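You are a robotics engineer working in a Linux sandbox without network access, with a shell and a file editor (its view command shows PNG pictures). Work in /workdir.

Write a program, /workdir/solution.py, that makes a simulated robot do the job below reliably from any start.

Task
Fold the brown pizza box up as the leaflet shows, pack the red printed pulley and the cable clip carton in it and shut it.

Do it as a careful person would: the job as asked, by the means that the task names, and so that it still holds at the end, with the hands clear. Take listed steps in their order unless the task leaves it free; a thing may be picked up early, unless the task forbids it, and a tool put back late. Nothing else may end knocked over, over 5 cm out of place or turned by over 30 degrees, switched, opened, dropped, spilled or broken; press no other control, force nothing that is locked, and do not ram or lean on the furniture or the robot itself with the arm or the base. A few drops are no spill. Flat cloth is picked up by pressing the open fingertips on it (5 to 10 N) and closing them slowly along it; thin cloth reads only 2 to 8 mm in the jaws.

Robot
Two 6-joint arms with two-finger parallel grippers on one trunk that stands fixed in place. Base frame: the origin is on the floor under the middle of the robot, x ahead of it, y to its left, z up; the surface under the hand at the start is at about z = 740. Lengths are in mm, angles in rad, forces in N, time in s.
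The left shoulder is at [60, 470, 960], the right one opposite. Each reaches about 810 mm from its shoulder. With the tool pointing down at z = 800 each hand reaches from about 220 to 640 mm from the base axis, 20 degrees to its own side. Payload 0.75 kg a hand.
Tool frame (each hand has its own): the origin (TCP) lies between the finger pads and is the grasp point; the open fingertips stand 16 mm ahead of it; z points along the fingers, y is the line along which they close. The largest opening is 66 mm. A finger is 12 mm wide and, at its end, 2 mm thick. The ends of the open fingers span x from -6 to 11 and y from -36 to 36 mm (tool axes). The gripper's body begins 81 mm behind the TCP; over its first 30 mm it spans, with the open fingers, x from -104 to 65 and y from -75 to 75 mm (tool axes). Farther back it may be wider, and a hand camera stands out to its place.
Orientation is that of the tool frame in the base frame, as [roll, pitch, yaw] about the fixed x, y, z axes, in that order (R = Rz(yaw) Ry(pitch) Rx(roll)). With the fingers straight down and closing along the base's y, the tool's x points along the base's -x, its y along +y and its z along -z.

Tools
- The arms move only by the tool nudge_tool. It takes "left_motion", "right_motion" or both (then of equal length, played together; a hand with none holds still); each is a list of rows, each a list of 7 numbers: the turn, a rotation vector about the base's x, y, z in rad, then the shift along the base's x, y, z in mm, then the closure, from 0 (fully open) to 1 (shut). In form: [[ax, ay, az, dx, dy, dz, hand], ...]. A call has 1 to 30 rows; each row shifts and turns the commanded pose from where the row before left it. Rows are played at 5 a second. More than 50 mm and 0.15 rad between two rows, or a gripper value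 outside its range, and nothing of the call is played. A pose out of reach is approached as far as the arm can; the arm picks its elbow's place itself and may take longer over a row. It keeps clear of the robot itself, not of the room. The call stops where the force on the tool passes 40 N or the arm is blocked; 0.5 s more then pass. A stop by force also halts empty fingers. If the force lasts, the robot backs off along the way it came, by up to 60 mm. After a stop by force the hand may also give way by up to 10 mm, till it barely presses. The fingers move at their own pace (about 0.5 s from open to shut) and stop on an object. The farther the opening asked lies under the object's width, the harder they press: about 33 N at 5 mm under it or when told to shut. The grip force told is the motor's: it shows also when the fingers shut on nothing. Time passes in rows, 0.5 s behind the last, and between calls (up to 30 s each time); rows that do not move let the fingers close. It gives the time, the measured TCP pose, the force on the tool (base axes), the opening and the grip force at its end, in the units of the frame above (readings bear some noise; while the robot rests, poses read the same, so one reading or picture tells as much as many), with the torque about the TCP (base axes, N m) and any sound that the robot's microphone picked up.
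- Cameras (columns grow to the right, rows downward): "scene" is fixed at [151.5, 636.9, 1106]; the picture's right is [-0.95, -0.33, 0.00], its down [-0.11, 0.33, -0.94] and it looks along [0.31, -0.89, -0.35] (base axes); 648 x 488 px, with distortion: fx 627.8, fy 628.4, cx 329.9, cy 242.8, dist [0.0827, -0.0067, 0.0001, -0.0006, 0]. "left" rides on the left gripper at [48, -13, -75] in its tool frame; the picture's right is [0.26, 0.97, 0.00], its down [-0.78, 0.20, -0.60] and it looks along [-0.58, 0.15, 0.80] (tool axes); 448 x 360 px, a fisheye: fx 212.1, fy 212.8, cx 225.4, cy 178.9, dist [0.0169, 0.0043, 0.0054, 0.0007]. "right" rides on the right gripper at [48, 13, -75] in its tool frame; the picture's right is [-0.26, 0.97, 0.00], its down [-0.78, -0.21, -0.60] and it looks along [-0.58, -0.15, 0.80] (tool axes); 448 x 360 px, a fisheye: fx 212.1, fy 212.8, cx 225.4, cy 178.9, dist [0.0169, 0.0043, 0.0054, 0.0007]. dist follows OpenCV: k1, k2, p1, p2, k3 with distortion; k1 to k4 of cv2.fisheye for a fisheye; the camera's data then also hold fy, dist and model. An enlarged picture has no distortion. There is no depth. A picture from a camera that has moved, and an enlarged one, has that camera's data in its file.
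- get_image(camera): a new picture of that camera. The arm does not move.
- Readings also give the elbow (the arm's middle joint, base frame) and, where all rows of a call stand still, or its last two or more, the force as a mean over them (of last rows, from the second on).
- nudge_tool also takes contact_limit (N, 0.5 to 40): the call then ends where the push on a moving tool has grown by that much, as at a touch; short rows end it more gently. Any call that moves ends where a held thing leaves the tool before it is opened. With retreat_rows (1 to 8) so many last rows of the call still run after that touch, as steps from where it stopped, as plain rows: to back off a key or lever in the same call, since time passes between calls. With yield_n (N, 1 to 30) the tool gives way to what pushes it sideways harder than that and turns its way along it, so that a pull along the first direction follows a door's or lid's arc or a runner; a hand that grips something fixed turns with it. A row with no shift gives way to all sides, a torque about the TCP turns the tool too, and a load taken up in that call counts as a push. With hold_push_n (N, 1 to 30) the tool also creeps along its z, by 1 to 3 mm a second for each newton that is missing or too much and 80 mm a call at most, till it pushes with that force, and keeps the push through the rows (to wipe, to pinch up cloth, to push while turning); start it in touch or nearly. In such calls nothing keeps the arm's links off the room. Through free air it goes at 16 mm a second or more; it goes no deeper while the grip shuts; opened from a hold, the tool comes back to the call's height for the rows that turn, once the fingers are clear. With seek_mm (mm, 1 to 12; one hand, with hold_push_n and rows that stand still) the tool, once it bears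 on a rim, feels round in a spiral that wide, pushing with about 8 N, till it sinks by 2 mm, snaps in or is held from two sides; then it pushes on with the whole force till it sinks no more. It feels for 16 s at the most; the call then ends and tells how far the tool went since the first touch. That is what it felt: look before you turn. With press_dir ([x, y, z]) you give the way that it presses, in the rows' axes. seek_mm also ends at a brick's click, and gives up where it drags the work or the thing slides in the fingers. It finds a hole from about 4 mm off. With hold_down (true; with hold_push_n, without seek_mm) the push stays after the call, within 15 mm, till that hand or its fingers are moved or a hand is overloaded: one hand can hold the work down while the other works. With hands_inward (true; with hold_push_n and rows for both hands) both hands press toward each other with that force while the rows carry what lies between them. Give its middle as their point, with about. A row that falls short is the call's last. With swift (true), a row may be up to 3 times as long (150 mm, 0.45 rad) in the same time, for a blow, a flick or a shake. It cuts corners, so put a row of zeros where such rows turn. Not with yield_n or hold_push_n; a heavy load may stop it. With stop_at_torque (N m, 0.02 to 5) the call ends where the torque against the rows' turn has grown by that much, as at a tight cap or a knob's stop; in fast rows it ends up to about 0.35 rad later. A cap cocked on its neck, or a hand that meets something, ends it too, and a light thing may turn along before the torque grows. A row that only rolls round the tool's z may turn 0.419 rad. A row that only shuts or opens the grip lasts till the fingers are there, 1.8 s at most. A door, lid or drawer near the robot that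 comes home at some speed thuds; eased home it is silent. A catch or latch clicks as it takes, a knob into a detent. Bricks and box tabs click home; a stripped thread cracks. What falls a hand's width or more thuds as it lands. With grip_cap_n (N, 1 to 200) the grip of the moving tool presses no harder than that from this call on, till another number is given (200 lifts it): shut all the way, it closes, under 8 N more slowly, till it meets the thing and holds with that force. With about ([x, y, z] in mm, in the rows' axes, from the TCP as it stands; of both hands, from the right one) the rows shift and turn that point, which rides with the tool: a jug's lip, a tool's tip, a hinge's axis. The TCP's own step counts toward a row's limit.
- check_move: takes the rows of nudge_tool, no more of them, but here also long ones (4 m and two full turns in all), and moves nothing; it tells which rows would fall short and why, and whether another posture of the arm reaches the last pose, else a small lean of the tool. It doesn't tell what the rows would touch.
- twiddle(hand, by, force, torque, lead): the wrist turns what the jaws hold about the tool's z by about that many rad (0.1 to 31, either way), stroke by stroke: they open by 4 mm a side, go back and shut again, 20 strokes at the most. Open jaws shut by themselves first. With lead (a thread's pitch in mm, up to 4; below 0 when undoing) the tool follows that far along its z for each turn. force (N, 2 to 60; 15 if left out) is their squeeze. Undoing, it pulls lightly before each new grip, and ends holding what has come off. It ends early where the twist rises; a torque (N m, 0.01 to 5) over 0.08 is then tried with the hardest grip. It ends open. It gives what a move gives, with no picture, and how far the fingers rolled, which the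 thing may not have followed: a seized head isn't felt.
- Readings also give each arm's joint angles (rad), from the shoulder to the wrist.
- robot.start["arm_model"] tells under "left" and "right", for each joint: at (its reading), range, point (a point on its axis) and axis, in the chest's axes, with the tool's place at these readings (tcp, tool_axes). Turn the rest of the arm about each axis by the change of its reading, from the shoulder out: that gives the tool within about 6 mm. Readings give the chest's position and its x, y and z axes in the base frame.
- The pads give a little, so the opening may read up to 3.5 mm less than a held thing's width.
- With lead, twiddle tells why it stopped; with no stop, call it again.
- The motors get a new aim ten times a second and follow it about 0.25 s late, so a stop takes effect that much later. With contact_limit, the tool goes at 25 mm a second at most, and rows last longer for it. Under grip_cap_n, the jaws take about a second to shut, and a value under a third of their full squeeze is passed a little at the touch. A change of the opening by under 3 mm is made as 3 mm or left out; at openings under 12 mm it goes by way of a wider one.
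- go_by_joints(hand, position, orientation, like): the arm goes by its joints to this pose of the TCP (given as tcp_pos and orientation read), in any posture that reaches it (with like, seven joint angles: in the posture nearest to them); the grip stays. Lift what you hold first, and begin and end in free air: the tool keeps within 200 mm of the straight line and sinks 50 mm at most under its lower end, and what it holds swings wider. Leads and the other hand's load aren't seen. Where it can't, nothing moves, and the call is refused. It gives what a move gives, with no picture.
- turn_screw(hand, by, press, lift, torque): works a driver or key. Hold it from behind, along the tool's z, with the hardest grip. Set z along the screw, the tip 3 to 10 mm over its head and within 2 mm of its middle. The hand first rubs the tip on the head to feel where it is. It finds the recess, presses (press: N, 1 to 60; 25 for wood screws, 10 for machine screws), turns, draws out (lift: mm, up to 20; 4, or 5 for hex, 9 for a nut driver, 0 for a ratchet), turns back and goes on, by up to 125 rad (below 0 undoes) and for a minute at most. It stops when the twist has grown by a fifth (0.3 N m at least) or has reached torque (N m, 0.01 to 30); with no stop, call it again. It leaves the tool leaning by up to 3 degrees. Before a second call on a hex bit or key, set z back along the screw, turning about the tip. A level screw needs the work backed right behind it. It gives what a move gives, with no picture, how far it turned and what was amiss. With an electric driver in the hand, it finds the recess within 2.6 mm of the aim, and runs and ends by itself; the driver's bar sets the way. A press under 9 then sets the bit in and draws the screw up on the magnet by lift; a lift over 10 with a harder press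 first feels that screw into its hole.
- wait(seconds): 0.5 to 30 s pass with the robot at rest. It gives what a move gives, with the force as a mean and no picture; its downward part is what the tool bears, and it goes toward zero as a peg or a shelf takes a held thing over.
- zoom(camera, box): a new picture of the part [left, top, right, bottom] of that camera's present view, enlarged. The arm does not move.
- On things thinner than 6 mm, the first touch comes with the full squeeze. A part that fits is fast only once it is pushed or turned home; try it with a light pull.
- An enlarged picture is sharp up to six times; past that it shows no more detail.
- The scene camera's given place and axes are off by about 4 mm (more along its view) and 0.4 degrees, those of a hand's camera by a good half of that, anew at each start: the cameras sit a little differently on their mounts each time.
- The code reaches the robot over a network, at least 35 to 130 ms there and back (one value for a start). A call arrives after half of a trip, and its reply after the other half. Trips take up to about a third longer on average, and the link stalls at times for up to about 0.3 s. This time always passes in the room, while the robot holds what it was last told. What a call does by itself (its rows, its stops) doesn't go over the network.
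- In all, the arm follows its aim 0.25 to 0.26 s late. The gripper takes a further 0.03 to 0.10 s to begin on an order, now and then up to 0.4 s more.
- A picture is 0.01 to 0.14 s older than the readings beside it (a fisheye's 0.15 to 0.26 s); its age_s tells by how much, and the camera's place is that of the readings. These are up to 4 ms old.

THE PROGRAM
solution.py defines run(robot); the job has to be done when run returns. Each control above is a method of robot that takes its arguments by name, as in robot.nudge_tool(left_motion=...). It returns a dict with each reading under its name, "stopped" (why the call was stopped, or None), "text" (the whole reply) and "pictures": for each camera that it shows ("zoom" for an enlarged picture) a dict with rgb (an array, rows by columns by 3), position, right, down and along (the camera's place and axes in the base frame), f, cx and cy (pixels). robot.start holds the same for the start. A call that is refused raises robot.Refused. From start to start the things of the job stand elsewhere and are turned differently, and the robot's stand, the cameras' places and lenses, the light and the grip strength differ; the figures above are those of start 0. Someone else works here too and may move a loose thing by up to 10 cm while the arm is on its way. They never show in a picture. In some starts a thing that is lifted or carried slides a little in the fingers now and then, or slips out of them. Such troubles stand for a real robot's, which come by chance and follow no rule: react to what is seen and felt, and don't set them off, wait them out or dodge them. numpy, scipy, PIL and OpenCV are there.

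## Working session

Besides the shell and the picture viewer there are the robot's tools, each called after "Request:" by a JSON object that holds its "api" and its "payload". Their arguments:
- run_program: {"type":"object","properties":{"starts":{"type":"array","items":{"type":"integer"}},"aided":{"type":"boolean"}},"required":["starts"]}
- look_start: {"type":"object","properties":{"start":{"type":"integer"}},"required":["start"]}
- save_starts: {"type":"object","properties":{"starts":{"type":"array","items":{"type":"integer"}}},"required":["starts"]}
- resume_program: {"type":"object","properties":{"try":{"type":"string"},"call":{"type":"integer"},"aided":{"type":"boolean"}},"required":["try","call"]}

Start 0 reads:
t: 0.0
left_tcp_pos: [340.7, 90.3, 970.6]
left_orientation: [3.129, -0.009, 3.138]
left_force: [0.7, 0.0, 0.4]
left_ft_torque: [-0.01, -0.02, -0.02]
left_gripper_width: 66.0
left_grasp_force: 0.0
left_joint angles: [0.934, 0.424, 0.0, 1.274, 0.0, 1.459, 0.929]
left_elbow: [165.9, 326.9, 1209.2]
right_tcp_pos: [307.8, -173.5, 1057.5]
right_orientation: [-3.131, -0.009, -3.138]
right_force: [-0.6, -0.2, -0.5]
right_ft_torque: [-0.01, 0.01, 0.0]
right_gripper_width: 66.0
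right_grasp_force: 0.1
right_joint angles: [0.874, 0.099, 0.0, 1.457, 0.0, 1.6, 0.871]
right_elbow: [117.2, -401.9, 1253.1]
chest position: [0.1, -0.0, 959.8]
chest axes: [[1.0, 0.0, 0.0], [0.0, 1.0, 0.0], [0.0, 0.0, 1.0]]
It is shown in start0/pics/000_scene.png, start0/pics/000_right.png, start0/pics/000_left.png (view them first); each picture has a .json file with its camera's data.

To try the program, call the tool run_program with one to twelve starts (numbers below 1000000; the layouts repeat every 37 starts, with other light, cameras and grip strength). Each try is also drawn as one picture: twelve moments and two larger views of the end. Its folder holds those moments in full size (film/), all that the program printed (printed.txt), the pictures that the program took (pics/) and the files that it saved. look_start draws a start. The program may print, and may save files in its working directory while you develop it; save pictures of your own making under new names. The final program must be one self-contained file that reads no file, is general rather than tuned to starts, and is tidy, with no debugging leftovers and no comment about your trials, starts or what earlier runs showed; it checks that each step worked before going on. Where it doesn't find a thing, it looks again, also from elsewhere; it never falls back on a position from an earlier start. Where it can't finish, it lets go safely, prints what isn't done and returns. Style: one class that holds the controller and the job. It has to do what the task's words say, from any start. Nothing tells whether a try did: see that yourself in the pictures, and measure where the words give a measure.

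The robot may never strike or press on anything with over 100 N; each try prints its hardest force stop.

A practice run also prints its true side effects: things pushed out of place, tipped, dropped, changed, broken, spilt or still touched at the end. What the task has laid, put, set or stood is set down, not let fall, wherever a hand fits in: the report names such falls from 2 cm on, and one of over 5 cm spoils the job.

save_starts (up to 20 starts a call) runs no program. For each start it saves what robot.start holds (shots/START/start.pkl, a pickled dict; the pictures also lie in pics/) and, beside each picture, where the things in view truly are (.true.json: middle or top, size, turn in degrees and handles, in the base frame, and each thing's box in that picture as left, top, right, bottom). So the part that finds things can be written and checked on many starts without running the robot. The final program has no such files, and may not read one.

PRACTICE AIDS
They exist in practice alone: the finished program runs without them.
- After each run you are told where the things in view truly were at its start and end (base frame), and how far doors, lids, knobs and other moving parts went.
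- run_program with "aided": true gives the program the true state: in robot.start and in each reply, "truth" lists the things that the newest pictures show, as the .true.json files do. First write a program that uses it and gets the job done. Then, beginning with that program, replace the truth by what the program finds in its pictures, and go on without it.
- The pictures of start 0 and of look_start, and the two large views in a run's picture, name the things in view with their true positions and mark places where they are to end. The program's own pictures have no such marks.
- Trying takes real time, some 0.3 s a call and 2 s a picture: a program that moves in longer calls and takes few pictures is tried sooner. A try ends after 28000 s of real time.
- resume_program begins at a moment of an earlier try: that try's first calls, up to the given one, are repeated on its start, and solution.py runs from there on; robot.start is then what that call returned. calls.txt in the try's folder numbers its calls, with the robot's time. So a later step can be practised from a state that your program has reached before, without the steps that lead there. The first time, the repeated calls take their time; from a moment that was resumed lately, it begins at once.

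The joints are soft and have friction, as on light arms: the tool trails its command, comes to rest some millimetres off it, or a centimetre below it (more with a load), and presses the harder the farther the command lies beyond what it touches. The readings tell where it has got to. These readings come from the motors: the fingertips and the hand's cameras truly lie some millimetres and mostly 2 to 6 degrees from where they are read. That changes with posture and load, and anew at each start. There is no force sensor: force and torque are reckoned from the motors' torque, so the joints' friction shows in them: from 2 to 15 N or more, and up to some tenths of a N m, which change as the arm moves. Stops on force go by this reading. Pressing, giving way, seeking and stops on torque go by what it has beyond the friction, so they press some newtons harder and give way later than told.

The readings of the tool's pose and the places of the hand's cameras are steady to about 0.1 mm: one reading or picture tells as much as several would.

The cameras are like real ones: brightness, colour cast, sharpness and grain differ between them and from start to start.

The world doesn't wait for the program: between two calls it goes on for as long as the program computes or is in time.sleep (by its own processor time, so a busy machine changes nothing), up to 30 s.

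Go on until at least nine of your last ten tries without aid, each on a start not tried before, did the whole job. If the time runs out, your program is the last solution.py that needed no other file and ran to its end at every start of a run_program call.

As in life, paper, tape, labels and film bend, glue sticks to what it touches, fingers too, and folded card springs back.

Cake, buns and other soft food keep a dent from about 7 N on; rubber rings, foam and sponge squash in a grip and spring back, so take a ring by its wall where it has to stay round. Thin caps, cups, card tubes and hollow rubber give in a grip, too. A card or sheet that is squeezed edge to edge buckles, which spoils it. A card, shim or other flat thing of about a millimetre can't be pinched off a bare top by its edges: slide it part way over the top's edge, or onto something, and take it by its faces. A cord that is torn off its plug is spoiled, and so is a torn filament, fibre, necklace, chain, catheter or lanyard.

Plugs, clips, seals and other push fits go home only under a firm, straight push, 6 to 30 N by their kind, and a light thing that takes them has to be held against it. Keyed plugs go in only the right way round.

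```bash
cd /workdir; ls -laR . | head -50; cat start0/pics/*.json; nproc; python3 -V
```

```text
.:
total 16
drwxr-xr-x  4 agent agent 4096 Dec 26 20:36 .
drwxr-xr-x 22 root  root  4096 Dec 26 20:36 ..
drwxr-xr-x  2 agent agent 4096 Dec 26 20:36 pics
drwxr-xr-x  3 agent agent 4096 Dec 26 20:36 start0

./pics:
total 8
drwxr-xr-x 2 agent agent 4096 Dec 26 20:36 .
drwxr-xr-x 4 agent agent 4096 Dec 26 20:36 ..

./start0:
total 12
drwxr-xr-x 3 agent agent 4096 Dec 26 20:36 .
drwxr-xr-x 4 agent agent 4096 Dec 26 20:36 ..
drwxr-xr-x 2 agent agent 4096 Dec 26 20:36 pics

./start0/pics:
total 912
drwxr-xr-x 2 agent agent   4096 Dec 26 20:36 .
drwxr-xr-x 3 agent agent   4096 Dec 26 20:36 ..
-rw-r--r-- 1 agent agent    269 Jan  1  1970 000_left.json
-rw-r--r-- 1 agent agent 256552 Jan  1  1970 000_left.png
-rw-r--r-- 1 agent agent    274 Jan  1  1970 000_right.json
-rw-r--r-- 1 agent agent 242961 Jan  1  1970 000_right.png
-rw-r--r-- 1 agent agent    275 Jan  1  1970 000_scene.json
-rw-r--r-- 1 agent agent 409014 Jan  1  1970 000_scene.png
{"position": [293.7, 76.1, 1046.4], "right": [-0.2515, 0.9677, 0.0157], "down": [0.7827, 0.1938, 0.5914], "along": [0.5693, 0.161, -0.8061], "f": 212.1, "cx": 225.4, "cy": 178.9, "fy": 212.8, "dist": [0.0169, 0.0043, 0.0054, 0.0007], "model": "fisheye", "age_s": 0.213}{"position": [260.6, -160.2, 1132.4], "right": [0.2536, 0.9672, -0.0127], "down": [0.7819, -0.1972, 0.5914], "along": [0.5695, -0.1599, -0.8064], "f": 212.1, "cx": 225.4, "cy": 178.9, "fy": 212.8, "dist": [0.0169, 0.0043, 0.0054, 0.0007], "model": "fisheye", "age_s": 0.227}{"position": [151.5, 636.9, 1106.0], "right": [-0.9455, -0.3257, 0.0], "down": [-0.113, 0.3279, -0.9379], "along": [0.3055, -0.8868, -0.3468], "f": 627.8, "cx": 329.9, "cy": 242.8, "fy": 628.4, "dist": [0.0827, -0.0067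, 0.0001, -0.0006, 0], "model": "radial", "age_s": 0.044}2
Python 3.13.15
```

View /workdir/start0/pics/000_scene.png

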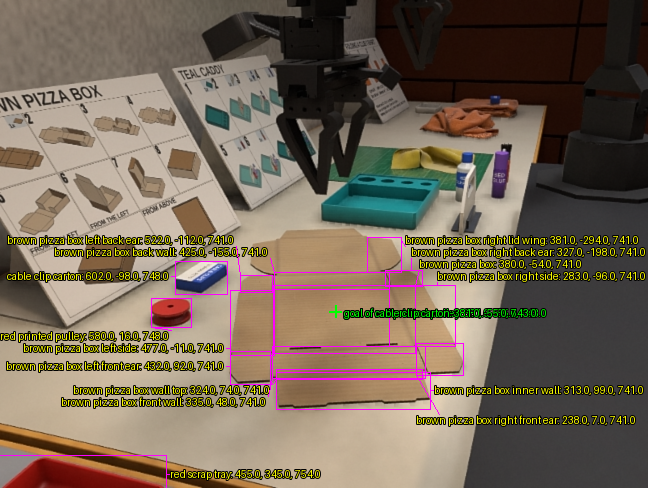

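View /workdir/start0/pics/000_right.png

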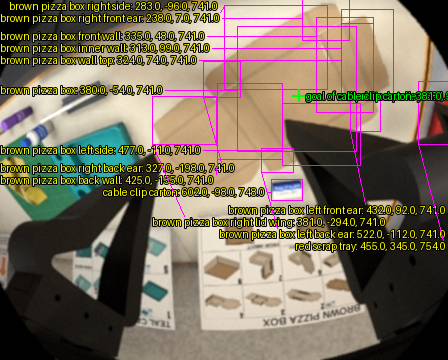

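View /workdir/start0/pics/000_left.png

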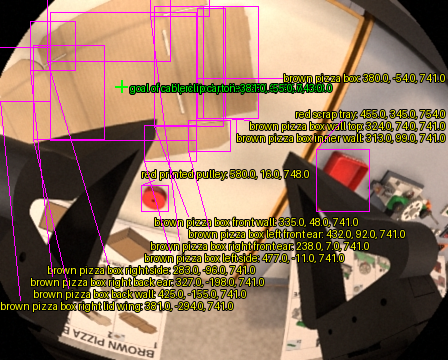

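Request:
{"api": "save_starts", "payload": {"starts": [0,1,2,3,4,5,6,7,8,9,10,11,12,13,14,15,16,17,18,19]}}

```text
shots/0: start.pkl, pics/000_scene.true.json, pics/000_right.true.json, pics/000_left.true.json
shots/1: start.pkl, pics/000_scene.true.json, pics/000_right.true.json, pics/000_left.true.json
shots/2: start.pkl, pics/000_scene.true.json, pics/000_right.true.json, pics/000_left.true.json
shots/3: start.pkl, pics/000_scene.true.json, pics/000_right.true.json, pics/000_left.true.json
shots/4: start.pkl, pics/000_scene.true.json, pics/000_right.true.json, pics/000_left.true.json
shots/5: start.pkl, pics/000_scene.true.json, pics/000_right.true.json, pics/000_left.true.json
shots/6: start.pkl, pics/000_scene.true.json, pics/000_right.true.json, pics/000_left.true.json
shots/7: start.pkl, pics/000_scene.true.json, pics/000_right.true.json, pics/000_left.true.json
shots/8: start.pkl, pics/000_scene.true.json, pics/000_right.true.json, pics/000_left.true.json
shots/9: start.pkl, pics/000_scene.true.json, pics/000_right.true.json, pics/000_left.true.json
shots/10: start.pkl, pics/000_scene.true.json, pics/000_right.true.json, pics/000_left.true.json
shots/11: start.pkl, pics/000_scene.true.json, pics/000_right.true.json, pics/000_left.true.json
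shots/12: start.pkl, pics/000_scene.true.json, pics/000_right.true.json, pics/000_left.true.json
shots/13: start.pkl, pics/000_scene.true.json, pics/000_right.true.json, pics/000_left.true.json
shots/14: start.pkl, pics/000_scene.true.json, pics/000_right.true.json, pics/000_left.true.json
shots/15: start.pkl, pics/000_scene.true.json, pics/000_right.true.json, pics/000_left.true.json
shots/16: start.pkl, pics/000_scene.true.json, pics/000_right.true.json, pics/000_left.true.json
shots/17: start.pkl, pics/000_scene.true.json, pics/000_right.true.json, pics/000_left.true.json
shots/18: start.pkl, pics/000_scene.true.json, pics/000_right.true.json, pics/000_left.true.json
shots/19: start.pkl, pics/000_scene.true.json, pics/000_right.true.json, pics/000_left.true.json
```

```bash
cd /workdir; ls shots shots/0 shots/0/pics; cat shots/0/pics/*scene*.true.json
```

```text
shots:
0
1
10
11
12
13
14
15
16
17
18
19
2
3
4
5
6
7
8
9

shots/0:
pics
start.pkl

shots/0/pics:
000_left.json
000_left.png
000_left.true.json
000_right.json
000_right.png
000_right.true.json
000_scene.json
000_scene.png
000_scene.true.json
{"time_s": 0.0, "things": [{"name": "brown pizza box", "centre": [380.0, -54.0, 741.0], "size": [163.0, 173.0, 3.0], "yaw": -156.0, "tilt": 0, "foot_top_z": [740.0, 743.0], "box": [273, 285, 415, 353]}, {"name": "red printed pulley", "centre": [580.0, 16.0, 748.0], "size": [48.0, 48.0, 17.0], "yaw": 78.0, "tilt": 0, "foot_top_z": [740.0, 757.0], "box": [151, 298, 191, 327]}, {"name": "brown pizza box inside", "top": [381.0, -55.0, 743.0], "size": [136.0, 136.0], "yaw": -156.0}, {"name": "cable clip carton", "centre": [602.0, -98.0, 748.0], "size": [70.0, 42.0, 17.0], "yaw": 87.0, "tilt": 0, "foot_top_z": [740.0, 757.0], "box": [175, 261, 227, 294]}, {"name": "brown pizza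 box wall top", "centre": [324.0, 74.0, 741.0], "moves": "turns", "axis": [0.92, 0.4, 0.0], "pivot": [326.0, 71.0, 741.0], "now": -0.0, "shut_open": [90.0, 0.0], "box": [276, 369, 422, 379]}, {"name": "brown pizza box inner wall", "centre": [313.0, 99.0, 741.0], "handles": [[307.0, 114.0, 741.0]], "moves": "turns", "axis": [0.92, 0.4, 0.0], "pivot": [323.0, 77.0, 741.0], "now": 0.0, "shut_open": [90.0, 0.0], "box": [276, 372, 430, 409]}, {"name": "brown pizza box front wall", "centre": [335.0, 48.0, 741.0], "moves": "turns", "axis": [0.92, 0.4, 0.0], "pivot": [345.0, 26.0, 741.0], "now": -0.0, "shut_open": [90.0, 0.0], "box": [272, 346, 425, 378]}, {"name": "brown pizza box left front ear", "centre": [432.0, 92.0, 741.0], "handles": [[414.0, 109.0, 741.0]], "moves": "turns", "axis": [0.92, 0.4, 0.0], "pivot": [444.0, 66.0, 741.0], "now": -0.0, "shut_open": [90.0, 0.0], "box": [230, 351, 270, 384]}, {"name": "brown pizza box right front ear", "centre": [238.0, 7.0, 741.0], "handles": [[233.0, 29.0, 741.0]], "moves": "turns", "axis": [0.92, 0.4, 0.0], "pivot": [249.0, -20.0, 741.0], "now": -0.0, "shut_open": [90.0, 0.0], "box": [416, 343, 463, 375]}, {"name": "brown pizza box left side", "centre": [477.0, -11.0, 741.0], "moves": "turns", "axis": [0.4, -0.92, 0.0], "pivot": [455.0, -21.0, 741.0], "now": 0.0, "shut_open": [90.0, 0.0], "box": [230, 290, 274, 355]}, {"name": "brown pizza box right side", "centre": [283.0, -96.0, 741.0], "moves": "turns", "axis": [-0.4, 0.92, 0.0], "pivot": [305.0, -86.0, 741.0], "now": 0.0, "shut_open": [90.0, 0.0], "box": [389, 285, 455, 346]}, {"name": "brown pizza box right back ear", "centre": [327.0, -198.0, 741.0], "handles": [[340.0, -215.0, 741.0]], "moves": "turns", "axis": [-0.92, -0.4, 0.0], "pivot": [316.0, -173.0, 741.0], "now": 0.0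, "shut_open": [90.0, 0.0], "box": [385, 270, 422, 286]}, {"name": "brown pizza box back wall", "centre": [425.0, -155.0, 741.0], "moves": "turns", "axis": [-0.92, -0.4, 0.0], "pivot": [415.0, -133.0, 741.0], "now": -0.0, "shut_open": [90.0, 0.0], "box": [274, 272, 389, 289]}, {"name": "brown pizza box right lid wing", "centre": [381.0, -294.0, 741.0], "handles": [[372.0, -310.0, 741.0]], "moves": "turns", "axis": [-0.4, 0.92, 0.0], "pivot": [397.0, -284.0, 741.0], "now": 0.0, "shut_open": [90.0, 0.0], "box": [367, 237, 401, 272]}, {"name": "brown pizza box left back ear", "centre": [522.0, -112.0, 741.0], "handles": [[521.0, -136.0, 741.0]], "moves": "turns", "axis": [-0.92, -0.4, 0.0], "pivot": [511.0, -87.0, 741.0], "now": 0.0, "shut_open": [90.0, 0.0], "box": [240, 275, 272, 292]}, {"name": "red scrap tray", "centre": [455.0, 345.0, 754.0], "size": [80.0, 120.0, 28.0], "yaw": -90.0, "tilt": 0, "foot_top_z": [740.0, 768.0], "box": [-6, 455, 166, 496]}]}
```

```bash
cd /workdir; cat > solution.py <<'EOF'
import numpy as np
def run(robot):
    print(robot.start.keys())
    print(robot.start.get('text'))
    print(robot.start['arm_model'])
    print(robot.start.get('truth'))
    print([m for m in dir(robot) if not m.startswith('_')])
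    for b in ([0,70,250,330],[0,80,125,200],[100,70,225,190],[0,170,125,290],[100,140,240,270],[220,215,480,420],[140,240,250,340],[220,330,470,420],[220,215,470,300]):
        r=robot.zoom(camera='scene',box=b)
    print(r.keys(), r['text'])
    r=robot.zoom(camera='right',box=[190,230,390,340])
EOF
python3 - <<'EOF'
import pickle
for s in range(20):
    import json
    T={}
    for c in ['scene','left','right']:
        for t in json.load(open(f'shots/{s}/pics/000_{c}.true.json'))['things']:
            T[t['name']]=t
    print(s,[ (k,v.get('centre'),v.get('size'),v.get('yaw')) for k,v in T.items() if 'size' in v and 'inside' not in k])
EOF
```

```text
0 [('brown pizza box', [380.0, -54.0, 741.0], [163.0, 173.0, 3.0], -156.0), ('red printed pulley', [580.0, 16.0, 748.0], [48.0, 48.0, 17.0], 78.0), ('cable clip carton', [602.0, -98.0, 748.0], [70.0, 42.0, 17.0], 87.0), ('red scrap tray', [455.0, 345.0, 754.0], [80.0, 120.0, 28.0], -90.0)]
1 [('brown pizza box', [387.0, 10.0, 741.0], [163.0, 173.0, 3.0], -167.0), ('red printed pulley', [596.0, -76.0, 748.0], [48.0, 48.0, 17.0], -171.0), ('cable clip carton', [587.0, 59.0, 748.0], [70.0, 42.0, 17.0], -170.0), ('red scrap tray', [455.0, 295.0, 754.0], [80.0, 120.0, 28.0], -90.0)]
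2 [('brown pizza box', [416.0, 74.0, 741.0], [163.0, 173.0, 3.0], -180.0), ('red printed pulley', [619.0, -61.0, 748.0], [48.0, 48.0, 17.0], 167.0), ('cable clip carton', [584.0, 223.0, 748.0], [70.0, 42.0, 17.0], 111.0), ('purple bed glue', [287.0, -635.0, 787.0], [27.0, 27.0, 94.0], -90.0), ('bed cleaner bottle', [350.0, -590.0, 789.0], [37.0, 37.0, 98.0], -90.0), ('red oil bottle', [287.0, -700.0, 784.0], [24.0, 24.0, 88.0], -90.0), ('orange dusting brush', [287.0, -765.0, 782.0], [24.0, 24.0, 85.0], -90.0), ('red scrap tray', [505.0, 395.0, 754.0], [80.0, 120.0, 28.0], -90.0), ('teal caddy', [495.0, -491.0, 757.0], [252.0, 180.0, 34.0], -90.0), ('white carrying handle', [325.0, -445.0, 790.0], [6.0, 172.0, 92.0], 0.0)]
3 [('brown pizza box', [376.0, -2.0, 741.0], [163.0, 173.0, 3.0], 168.0), ('red printed pulley', [544.0, -101.0, 748.0], [48.0, 48.0, 17.0], 149.0), ('cable clip carton', [568.0, 125.0, 748.0], [70.0, 42.0, 17.0], -11.0)]
4 [('brown pizza box', [362.0, 58.0, 741.0], [163.0, 173.0, 3.0], -150.0), ('red printed pulley', [605.0, 107.0, 748.0], [48.0, 48.0, 17.0], -29.0), ('cable clip carton', [595.0, -26.0, 748.0], [70.0, 42.0, 17.0], -9.0)]
5 [('brown pizza box', [385.0, 95.0, 741.0], [163.0, 173.0, 3.0], 174.0), ('red printed pulley', [557.0, 130.0, 748.0], [48.0, 48.0, 17.0], -78.0), ('cable clip carton', [542.0, -112.0, 748.0], [70.0, 42.0, 17.0], 17.0)]
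6 [('brown pizza box', [424.0, -28.0, 741.0], [163.0, 173.0, 3.0], -159.0), ('red printed pulley', [646.0, 85.0, 748.0], [48.0, 48.0, 17.0], 87.0), ('cable clip carton', [628.0, -110.0, 748.0], [70.0, 42.0, 17.0], 156.0), ('clogged drive shaft', [505.0, 670.0, 779.0], [18.0, 18.0, 69.0], -90.0), ('orange shaft holder', [505.0, 670.0, 747.0], [48.0, 48.0, 15.0], -90.0), ('big white gear', [490.0, 500.0, 808.0], [65.0, 65.0, 25.0], -90.0), ('green bearing cover', [490.0, 500.0, 791.0], [152.0, 32.0, 10.0], -90.0)]
7 [('brown pizza box', [439.0, 204.0, 741.0], [163.0, 173.0, 3.0], 173.0), ('red printed pulley', [644.0, 136.0, 748.0], [48.0, 48.0, 17.0], -147.0), ('cable clip carton', [635.0, -68.0, 748.0], [70.0, 42.0, 17.0], 69.0), ('orange dusting brush', [287.0, -665.0, 782.0], [24.0, 24.0, 85.0], -90.0), ('red oil bottle', [287.0, -600.0, 784.0], [24.0, 24.0, 88.0], -90.0), ('purple bed glue', [287.0, -535.0, 787.0], [27.0, 27.0, 94.0], -90.0), ('bed cleaner bottle', [350.0, -490.0, 789.0], [37.0, 37.0, 98.0], -90.0), ('red scrap tray', [505.0, 495.0, 754.0], [80.0, 120.0, 28.0], -90.0), ('teal caddy', [495.0, -391.0, 757.0], [252.0, 180.0, 34.0], -90.0)]
8 [('brown pizza box', [337.0, -21.0, 741.0], [163.0, 173.0, 3.0], 173.0), ('red printed pulley', [575.0, 106.0, 748.0], [48.0, 48.0, 17.0], -80.0), ('cable clip carton', [531.0, -121.0, 748.0], [70.0, 42.0, 17.0], 119.0)]
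9 [('brown pizza box', [393.0, 12.0, 741.0], [163.0, 173.0, 3.0], 178.0), ('red printed pulley', [570.0, -9.0, 748.0], [48.0, 48.0, 17.0], 13.0), ('cable clip carton', [612.0, -105.0, 748.0], [70.0, 42.0, 17.0], 76.0), ('red scrap tray', [455.0, 295.0, 754.0], [80.0, 120.0, 28.0], -90.0)]
10 [('brown pizza box', [323.0, -103.0, 741.0], [163.0, 173.0, 3.0], 148.0), ('red printed pulley', [548.0, 37.0, 748.0], [48.0, 48.0, 17.0], 163.0), ('cable clip carton', [538.0, -215.0, 748.0], [70.0, 42.0, 17.0], -80.0), ('red scrap tray', [455.0, 295.0, 754.0], [80.0, 120.0, 28.0], -90.0)]
11 [('brown pizza box', [378.0, -65.0, 741.0], [163.0, 173.0, 3.0], -152.0), ('red printed pulley', [586.0, 10.0, 748.0], [48.0, 48.0, 17.0], -51.0), ('cable clip carton', [575.0, 118.0, 748.0], [70.0, 42.0, 17.0], -126.0), ('clogged drive shaft', [505.0, 670.0, 779.0], [18.0, 18.0, 69.0], -90.0)]
12 [('brown pizza box', [372.0, 20.0, 741.0], [163.0, 173.0, 3.0], -175.0), ('red printed pulley', [637.0, 84.0, 748.0], [48.0, 48.0, 17.0], 101.0), ('cable clip carton', [573.0, -159.0, 748.0], [70.0, 42.0, 17.0], 92.0), ('orange dusting brush', [287.0, -765.0, 782.0], [24.0, 24.0, 85.0], -90.0), ('red oil bottle', [287.0, -700.0, 784.0], [24.0, 24.0, 88.0], -90.0), ('purple bed glue', [287.0, -635.0, 787.0], [27.0, 27.0, 94.0], -90.0), ('bed cleaner bottle', [350.0, -590.0, 789.0], [37.0, 37.0, 98.0], -90.0)]
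13 [('brown pizza box', [344.0, -58.0, 741.0], [163.0, 173.0, 3.0], 155.0), ('red printed pulley', [570.0, 86.0, 748.0], [48.0, 48.0, 17.0], -120.0), ('cable clip carton', [559.0, -170.0, 748.0], [70.0, 42.0, 17.0], -4.0)]
14 [('brown pizza box', [377.0, -5.0, 741.0], [163.0, 173.0, 3.0], -169.0), ('red printed pulley', [580.0, -26.0, 748.0], [48.0, 48.0, 17.0], -105.0), ('cable clip carton', [594.0, 150.0, 748.0], [70.0, 42.0, 17.0], -119.0)]
15 [('brown pizza box', [356.0, 87.0, 741.0], [163.0, 173.0, 3.0], -175.0), ('red printed pulley', [573.0, 210.0, 748.0], [48.0, 48.0, 17.0], 4.0), ('cable clip carton', [570.0, -207.0, 748.0], [70.0, 42.0, 17.0], -5.0)]
16 [('brown pizza box', [378.0, -6.0, 741.0], [163.0, 173.0, 3.0], 173.0), ('red printed pulley', [574.0, 167.0, 748.0], [48.0, 48.0, 17.0], 20.0), ('cable clip carton', [568.0, -115.0, 748.0], [70.0, 42.0, 17.0], 158.0)]
17 [('brown pizza box', [317.0, -13.0, 741.0], [163.0, 173.0, 3.0], -157.0), ('red printed pulley', [581.0, -8.0, 748.0], [48.0, 48.0, 17.0], 87.0), ('cable clip carton', [585.0, 87.0, 748.0], [70.0, 42.0, 17.0], -57.0)]
18 [('brown pizza box', [454.0, -110.0, 741.0], [163.0, 173.0, 3.0], 142.0), ('red printed pulley', [565.0, 172.0, 748.0], [48.0, 48.0, 17.0], -165.0), ('cable clip carton', [669.0, -176.0, 748.0], [70.0, 42.0, 17.0], 124.0), ('purple bed glue', [287.0, -685.0, 787.0], [27.0, 27.0, 94.0], -90.0), ('red oil bottle', [287.0, -750.0, 784.0], [24.0, 24.0, 88.0], -90.0), ('orange dusting brush', [287.0, -815.0, 782.0], [24.0, 24.0, 85.0], -90.0), ('bed cleaner bottle', [350.0, -640.0, 789.0], [37.0, 37.0, 98.0], -90.0), ('white carrying handle', [325.0, -495.0, 790.0], [6.0, 172.0, 92.0], 0.0), ('teal caddy', [495.0, -541.0, 757.0], [252.0, 180.0, 34.0], -90.0), ('grey handle holder',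 [325.0, -495.0, 750.0], [120.0, 40.0, 20.0], -90.0)]
19 [('brown pizza box', [386.0, 16.0, 741.0], [163.0, 173.0, 3.0], -165.0), ('red printed pulley', [573.0, 145.0, 748.0], [48.0, 48.0, 17.0], -168.0), ('cable clip carton', [609.0, 235.0, 748.0], [70.0, 42.0, 17.0], -105.0), ('red scrap tray', [455.0, 395.0, 754.0], [80.0, 120.0, 28.0], -90.0), ('black thumb nut', [440.0, 538.0, 804.0], [27.0, 27.0, 15.0], -90.0)]
```

Request:
{"api": "run_program", "payload": {"starts": [0], "aided": true}}

```text
start 0: the program ran to its end; ended at 1 s after 10 calls; force stops 0; side effects: none; picture: runs/002_start0/film.png
truly, at the start (base frame, mm): brown pizza box middle [380.0, -54.0, 741.0], turned -156.0 degrees; red printed pulley middle [580.0, 16.0, 748.0], turned 78.0 degrees; brown pizza box inside top [381.0, -55.0, 743.0], turned -156.0 degrees; cable clip carton middle [602.0, -98.0, 748.0], turned 87.0 degrees; brown pizza box wall top middle [324.0, 74.0, 741.0], turned to -0.0 degrees (shut 90.0, open 0.0); brown pizza box inner wall middle [313.0, 99.0, 741.0], turned to 0.0 degrees (shut 90.0, open 0.0); brown pizza box front wall middle [335.0, 48.0, 741.0], turned to -0.0 degrees (shut 90.0, open 0.0); brown pizza box left front ear middle [432.0, 92.0, 741.0], turned to -0.0 degrees (shut 90.0, open 0.0); brown pizza box right front ear middle [238.0, 7.0, 741.0], turned to -0.0 degrees (shut 90.0, open 0.0); brown pizza box left side middle [477.0, -11.0, 741.0], turned to 0.0 degrees (shut 90.0, open 0.0); brown pizza box right side middle [283.0, -96.0, 741.0], turned to 0.0 degrees (shut 90.0, open 0.0); brown pizza box right back ear middle [327.0, -198.0, 741.0], turned to 0.0 degrees (shut 90.0, open 0.0); brown pizza box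 back wall middle [425.0, -155.0, 741.0], turned to -0.0 degrees (shut 90.0, open 0.0); brown pizza box right lid wing middle [381.0, -294.0, 741.0], turned to 0.0 degrees (shut 90.0, open 0.0); brown pizza box left back ear middle [522.0, -112.0, 741.0], turned to 0.0 degrees (shut 90.0, open 0.0); red scrap tray middle [455.0, 345.0, 754.0], turned -90.0 degrees
truly, at the end (base frame, mm): brown pizza box middle [380.0, -54.0, 741.0], turned -156.0 degrees; red printed pulley middle [580.0, 16.0, 748.0], turned 78.0 degrees; brown pizza box inside top [381.0, -55.0, 743.0], turned -156.0 degrees; cable clip carton middle [602.0, -98.0, 748.0], turned 87.0 degrees; brown pizza box wall top middle [324.0, 74.0, 741.0], turned to -0.0 degrees (shut 90.0, open 0.0); brown pizza box inner wall middle [313.0, 99.0, 741.0], turned to 0.0 degrees (shut 90.0, open 0.0); brown pizza box front wall middle [335.0, 48.0, 741.0], turned to -0.0 degrees (shut 90.0, open 0.0); brown pizza box left front ear middle [432.0, 92.0, 741.0], turned to -0.0 degrees (shut 90.0, open 0.0); brown pizza box right front ear middle [238.0, 7.0, 741.0], turned to -0.0 degrees (shut 90.0, open 0.0); brown pizza box left side middle [477.0, -11.0, 741.0], turned to 0.0 degrees (shut 90.0, open 0.0); brown pizza box right side middle [283.0, -96.0, 741.0], turned to 0.0 degrees (shut 90.0, open 0.0); brown pizza box right back ear middle [327.0, -198.0, 741.0], turned to 0.0 degrees (shut 90.0, open 0.0); brown pizza box back wall middle [425.0, -155.0, 741.0], turned to -0.0 degrees (shut 90.0, open 0.0); brown pizza box right lid wing middle [381.0, -294.0, 741.0], turned to 0.0 degrees (shut 90.0, open 0.0); brown pizza box left back ear middle [522.0, -112.0, 741.0], turned to 0.0 degrees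 (shut 90.0, open 0.0); red scrap tray middle [455.0, 345.0, 754.0], turned -90.0 degrees
truly, parts that move: brown pizza box wall top turns from 90 (shut) to 0 (open) degrees: -0 at the start, -0 to -0 on the way, -0 at the end; brown pizza box inner wall turns from 90 (shut) to 0 (open) degrees: 0 at the start, 0 to 0 on the way, 0 at the end; brown pizza box front wall turns from 90 (shut) to 0 (open) degrees: -0 at the start, -0 to -0 on the way, -0 at the end; brown pizza box left front ear turns from 90 (shut) to 0 (open) degrees: -0 at the start, -0 to -0 on the way, -0 at the end; brown pizza box right front ear turns from 90 (shut) to 0 (open) degrees: -0 at the start, -0 to -0 on the way, -0 at the end; brown pizza box left side turns from 90 (shut) to 0 (open) degrees: 0 at the start, 0 to 0 on the way, 0 at the end; brown pizza box right side turns from 90 (shut) to 0 (open) degrees: 0 at the start, 0 to 0 on the way, 0 at the end; brown pizza box right back ear turns from 90 (shut) to 0 (open) degrees: 0 at the start, 0 to 0 on the way, 0 at the end
ivot': [326.0, 71.0, 741.0], 'now': -0.0, 'shut_open': [90.0, 0.0]}, {'name': 'brown pizza box inner wall', 'centre': [313.0, 99.0, 741.0], 'handles': [[307.0, 114.0, 741.0]], 'moves': 'turns', 'axis': [0.92, 0.4, 0.0], 'pivot': [323.0, 77.0, 741.0], 'now': 0.0, 'shut_open': [90.0, 0.0]}, {'name': 'brown pizza box front wall', 'centre': [335.0, 48.0, 741.0], 'moves': 'turns', 'axis': [0.92, 0.4, 0.0], 'pivot': [345.0, 26.0, 741.0], 'now': -0.0, 'shut_open': [90.0, 0.0]}, {'name': 'brown pizza box left front ear', 'centre': [432.0, 92.0, 741.0], 'handles': [[414.0, 109.0, 741.0]], 'moves': 'turns', 'axis': [0.92, 0.4, 0.0], 'pivot': [444.0, 66.0, 741.0], 'now': -0.0, 'shut_open': [90.0, 0.0]}, {'name': 'brown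 pizza box right front ear', 'centre': [238.0, 7.0, 741.0], 'handles': [[233.0, 29.0, 741.0]], 'moves': 'turns', 'axis': [0.92, 0.4, 0.0], 'pivot': [249.0, -20.0, 741.0], 'now': -0.0, 'shut_open': [90.0, 0.0]}, {'name': 'brown pizza box left side', 'centre': [477.0, -11.0, 741.0], 'moves': 'turns', 'axis': [0.4, -0.92, 0.0], 'pivot': [455.0, -21.0, 741.0], 'now': 0.0, 'shut_open': [90.0, 0.0]}, {'name': 'brown pizza box right side', 'centre': [283.0, -96.0, 741.0], 'moves': 'turns', 'axis': [-0.4, 0.92, 0.0], 'pivot': [305.0, -86.0, 741.0], 'now': 0.0, 'shut_open': [90.0, 0.0]}, {'name': 'brown pizza box right back ear', 'centre': [327.0, -198.0, 741.0], 'handles': [[340.0, -215.0, 741.0]], 'moves': 'turns', 'axis': [-0.92, -0.4, 0.0], 'pivot': [316.0, -173.0, 741.0], 'now': 0.0, 'shut_open': [90.0, 0.0]}, {'name': 'brown pizza box back wall', 'centre': [425.0, -155.0, 741.0], 'moves': 'turns', 'axis': [-0.92, -0.4, 0.0], 'pivot': [415.0, -133.0, 741.0], 'now': -0.0, 'shut_open': [90.0, 0.0]}, {'name': 'brown pizza box right lid wing', 'centre': [381.0, -294.0, 741.0], 'handles': [[372.0, -310.0, 741.0]], 'moves': 'turns', 'axis': [-0.4, 0.92, 0.0], 'pivot': [397.0, -284.0, 741.0], 'now': 0.0, 'shut_open': [90.0, 0.0]}, {'name': 'brown pizza box left back ear', 'centre': [522.0, -112.0, 741.0], 'handles': [[521.0, -136.0, 741.0]], 'moves': 'turns', 'axis': [-0.92, -0.4, 0.0], 'pivot': [511.0, -87.0, 741.0], 'now': 0.0, 'shut_open': [90.0, 0.0]}, {'name': 'red scrap tray', 'centre': [455.0, 345.0, 754.0], 'size': [80.0, 120.0, 28.0], 'yaw': -90.0, 'tilt': 0, 'foot_top_z': [740.0, 768.0]}]
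['Refused', 'start']
dict_keys(['stopped', 'text', '2.60 times; it has an f, cx and cy of its own', 'truth', 'pictures']) 2.60 times; it has an f, cx and cy of its own
```

```bash
cd /workdir; ls -R runs/002_start0; cat runs/002_start0/printed.txt | cut -c1-3500
```

```text
runs/002_start0:
calls.txt
film
film.png
pics
printed.txt
solution.py

runs/002_start0/film:
00_0s.png
01_0s.png
02_0s.png
03_0s.png
04_0s.png
05_0s.png
06_1s.png
07_1s.png
08_1s.png
09_1s.png
10_1s.png
11_1s.png

runs/002_start0/pics:
000_left.json
000_left.png
000_right.json
000_right.png
000_scene.json
000_scene.png
001_zoom.json
001_zoom.png
002_zoom.json
002_zoom.png
003_zoom.json
003_zoom.png
004_zoom.json
004_zoom.png
005_zoom.json
005_zoom.png
006_zoom.json
006_zoom.png
007_zoom.json
007_zoom.png
008_zoom.json
008_zoom.png
009_zoom.json
009_zoom.png
010_zoom.json
010_zoom.png
dict_keys(['stopped', 'text', 't', 'left_tcp_pos', 'left_orientation', 'left_force', 'left_ft_torque', 'left_gripper_width', 'left_grasp_force', 'left_joint angles', 'left_elbow', 'right_tcp_pos', 'right_orientation', 'right_force', 'right_ft_torque', 'right_gripper_width', 'right_grasp_force', 'right_joint angles', 'right_elbow', 'chest position', 'chest axes', 'truth', 'pictures', 'arm_model'])
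t: 0.0
left_tcp_pos: [340.7, 90.3, 970.6]
left_orientation: [3.129, -0.009, 3.138]
left_force: [0.7, 0.0, 0.4]
left_ft_torque: [-0.01, -0.02, -0.02]
left_gripper_width: 66.0
left_grasp_force: 0.0
left_joint angles: [0.934, 0.424, 0.0, 1.274, 0.0, 1.459, 0.929]
left_elbow: [165.9, 326.9, 1209.2]
right_tcp_pos: [307.8, -173.5, 1057.5]
right_orientation: [-3.131, -0.009, -3.138]
right_force: [-0.6, -0.2, -0.5]
right_ft_torque: [-0.01, 0.01, 0.0]
right_gripper_width: 66.0
right_grasp_force: 0.1
right_joint angles: [0.874, 0.099, 0.0, 1.457, 0.0, 1.6, 0.871]
right_elbow: [117.2, -401.9, 1253.1]
chest position: [0.1, -0.0, 959.8]
chest axes: [[1.0, 0.0, 0.0], [0.0, 1.0, 0.0], [0.0, 0.0, 1.0]]
{'left': {'at': [0.93375, 0.42481, 0.0, 1.27444, 0.00052, 1.45875, 0.92852], 'range': [[-3.05433, 3.05433], [-1.81514, 1.22173], [0.0, 0.0], [0.03491, 3.10669], [-3.05433, 3.05433], [-1.8326, 2.19911], [-3.05433, 3.05433]], 'point': [[60.0, 470.0, -48.0], [60.0, 470.0, 0.0], [60.0, 470.0, 0.0], [165.8, 327.0, 248.8], [283.8, 167.5, 223.2], [342.8, 87.8, 210.3], [341.7, 89.2, 105.6]], 'axis': [[0.0, 0.0, -1.0], [0.8039, 0.5948, 0.0], [0.0, 0.0, 0.0], [0.8039, 0.5948, 0.0], [-0.5899, 0.7973, 0.1281], [0.8038, 0.5948, -0.0005], [0.0102, -0.0129, 0.9999]], 'slides': [False, False, False, False, False, False, False], 'tcp': [340.8, 90.4, 10.6], 'tool_axes': [[-0.9999, 0.0043, 0.0094], [0.0044, 0.9999, 0.0129], [-0.0094, 0.0129, -0.9999]]}, 'right': {'at': [0.87458, 0.09966, 0.0, 1.45683, 0.00017, 1.59994, 0.87109], 'range': [[-3.05433, 3.05433], [-1.81514, 1.22173], [0.0, 0.0], [0.03491, 3.10669], [-3.05433, 3.05433], [-1.8326, 2.19911], [-3.05433, 3.05433]], 'point': [[60.0, -470.0, -48.1], [60.0, -470.0, 0.0], [60.0, -470.0, 0.0], [117.1, -401.7, 292.6], [245.4, -248.2, 295.5], [309.5, -171.5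, 296.9], [308.5, -172.7, 192.2]], 'axis': [[0.0, 0.0, 1.0], [-0.7672, 0.6414, 0.0], [0.0, 0.0, 0.0], [-0.7672, 0.6414, 0.0], [0.6413, 0.7671, 0.0144], [-0.7672, 0.6414, 0.0002], [-0.0096, -0.0112, -0.9999]], 'slides': [False, False, False, False, False, False, False], 'tcp': [307.7, -173.7, 97.2], 'tool_axes': [[-1.0, -0.0026, 0.0088], [-0.0027, 0.9999, -0.0111], [-0.0088, -0.0112, -0.9999]]}}
[{'name': 'brown pizza box', 'centre': [380.0, -54.0, 741.0], 'size': [163.0, 173.0, 3.0], 'yaw': -156.0, 'tilt': 0, 'foot_top_z': [740.0, 743.0]}, {'name': 'red printed pulley', 'centre': [580.0, 16.0, 748.0], 'size': [48.0, 48.0, 17.0], 'yaw': 78.0, 'tilt': 0, 'foot_top_z': [740.0, 757.0]}, {'name': 'brown pizza box inside', 'top': [381.0, -55.0, 743.0], 'size': [136.0, 136.0], 'yaw': -156.0}, {'name': 'cable clip carton', 'centre': [602.0, -98.0, 748.0], 'size': [70.0, 42.0, 17.0], 'yaw': 87.0, 'tilt': 0, 'foot_top_z': [740.0, 757.0]}, {'name': 'brown pizza box wall top', 'centre': [324.0, 74.0, 741.0], 'moves': 'turns', 'axis': [0.92, 0.4, 0.0], 'pivot': [326.0, 71.0, 741.0], 'now': -0.0, 'shut_open': [90.0, 0.0]}, {'name': 'brown pizza box inner wall', 'centre': [313.0, 99.0, 741.0], 'handles': [[307.0, 114.0, 741.0]], 'moves': 'turns', 'axis': [0.92, 0.4, 0.0], 'pivot': [323.0, 77.0, 741.0], 'now': 0.0, 'shut_open': [90.0, 0.0]}, {'name': 'brown pizza box front wall', 'centre': [335.0, 48.0, 741.0], 'moves': 'turns', 'axis': [0.92, 0.4, 0.0], 'pivot': [345.0, 26.0, 741.0], 'now': -0.0, 'shut_open': [90.0, 0.0]}, {'name': 'brown pizza box left front ear', 'centre': [432.0, 92.0, 741.0], 'handles': [[414.0, 109.0, 741.0]], 'moves': 'turns', 'axis': [0.92, 0.4, 0.0], 'pivot': [444.0, 66.0, 741.0], 'now': -0.0, 'shut_open': [90.0, 0.0]}, {'name': 'brown pizza box right front ear',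 'centre': [238.0, 7.0, 741.0], 'handles': [[233.0, 29.0, 741.0]], 'moves': 'turns', 'axis': [0.92, 0.4, 0.0], 'pivot': [249.0, -20.0, 741.0], 'now': -0.0, 'shut_open': [90.0, 0.0]}, {'name': 'brown pizza box left side', 'centre': [477.0, -11.0, 741.0], 'moves': 'turns', 'axis': [0.4, -0.92, 0.0], 'pivot': [455.0, -21.0, 741.0], 'now': 0.0, 'shut_open': [90.0, 0.0]}, {'name': 'brown pizza box right side', 'centre': [283.0, -96.0, 741.0], 'moves': 'turns', 'axis': [-0.4, 0.92, 0.0], 'pivot': [305.0, -86.0, 741.0], 'now': 0.0, 'shut_open': [90.0, 0.0]}, {'name': 'brown pizza box right back ear', 'centre': [327.0, -198.0, 741.0], 'handles': [[340.0, -215.0, 741.0]], 'moves': 'turns', 'axis': [-0.92, -0.4, 0.0], 'pivot': [316.0, -173.0, 741.0], 'now': 0.0, 'shut_open': [90.0, 0.0]}, {'name': 'brown pizza box back wall', 'centre': [425.0, -155.0, 741.0], 'moves': 'turns', 'axis': [-0.92, -0.4, 0.0], 'pivot': [415.0, -133.0, 741.0], 'now': -0.0, 'shut_open': [90.0, 0.0]}, {'name': 'brown pizza box right lid wing', 'centre': [381.0, -294.0, 741.0], 'handles': [[372.0, -310.0, 741.0]], 'moves': 'turns', 'axis': [-0.4, 0.92, 0.0], 'pivot': [397.0, -284.0, 741.0], 'now': 0.0, 'shut_open': [90.0, 0.0]}, {'name': 'brown pizza box left back ear', 'centre': [522.0, -112.0, 741.0], 'handles': [[521.0, -136.0, 741.0]], 'moves': 'turns', 'axis': [-0.92, -0.4, 0.0], 'pivot': [511.0, -87.0, 741.0], 'now': 0.0, 'shut_open': [90.0, 0.0]}, {'name': 'red scrap tray', 'centre': [455.0, 345.0, 754.0], 'size': [80.0, 120.0, 28.0], 'yaw': -90.0, 'tilt': 0, 'foot_top_z': [740.0, 768.0]}]
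['Refused', 'start']
dict_keys(['stopped', 'text', '2.60 times; it has an f, cx and cy of its own', 'truth', 'pictures']) 2.60 times; it has an f, cx and cy of its own
```

View /workdir/runs/002_start0/pics/001_zoom.png

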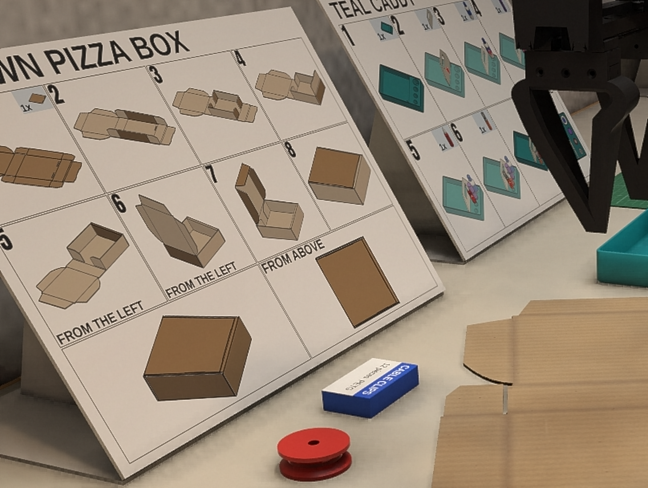

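View /workdir/runs/002_start0/pics/006_zoom.png

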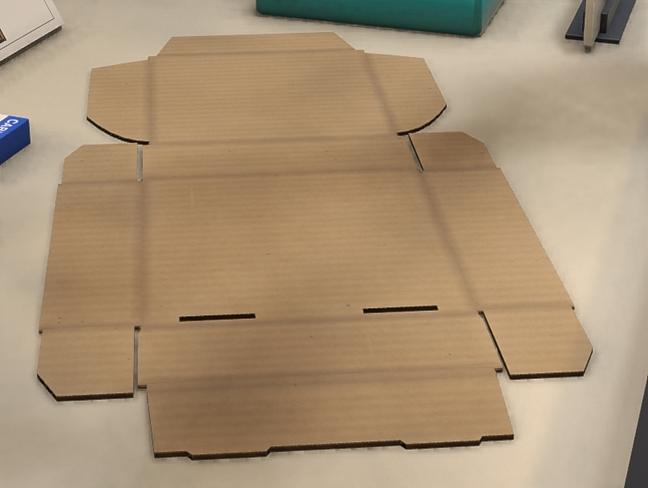

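View /workdir/runs/002_start0/film.png

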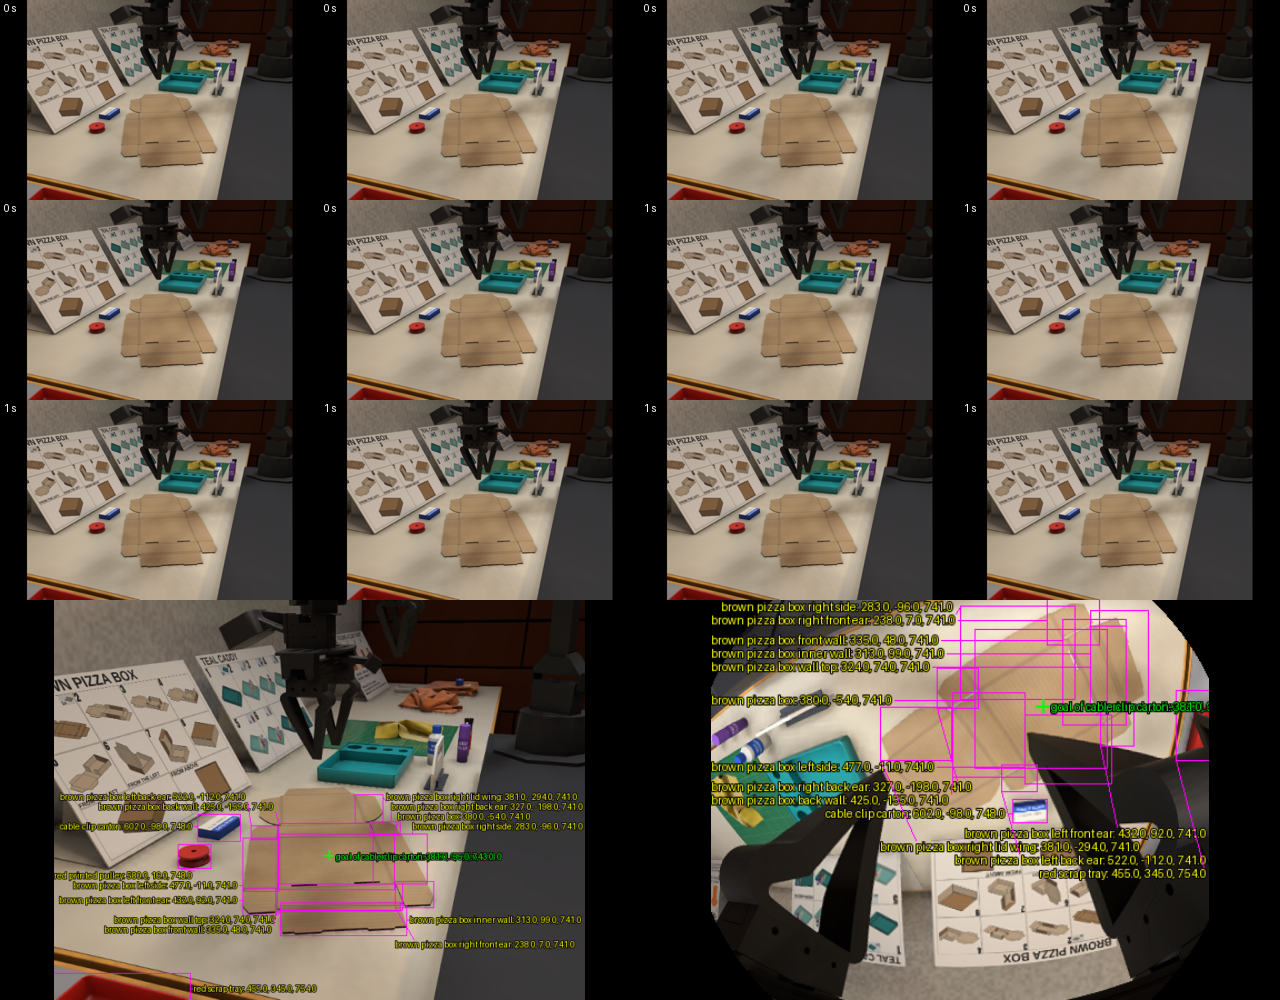

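View /workdir/runs/002_start0/pics/010_zoom.png

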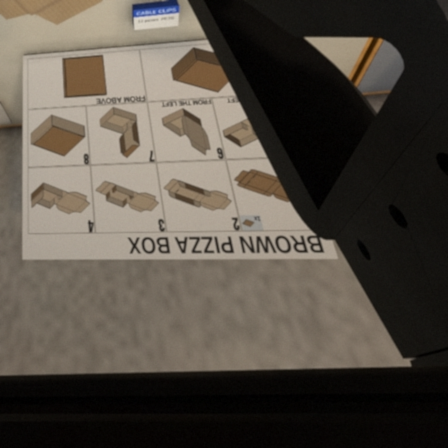

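```bash
cd /workdir; cat > solution.py <<'EOF'
import numpy as np
def run(robot):
    # right hand toward the leaflet, camera looking ahead
    r=robot.nudge_tool(left_motion=[[0,0,0,0,25,10,0]]*8, right_motion=[[0,-0.04,0,25,15,-8,0]]*8)
    print(r['text'])
    r=robot.nudge_tool(right_motion=[[0,-0.02,0,10,0,0,0]]*4)
    print(r['text'])
    r=robot.get_image(camera='right')
    for x in (120,180,240,300):
        for y in (60,120,180):
            robot.zoom(camera='right',box=[x-10,y-10,x+70,y+70])
    for b in ([0,120,55,180],[20,100,100,160],[80,95,150,150],[120,90,190,140],[0,170,90,250],[60,160,140,230],[115,150,180,215],[150,130,220,195]):
        r=robot.zoom(camera='scene',box=b)
EOF
```

```text
(no output)
```

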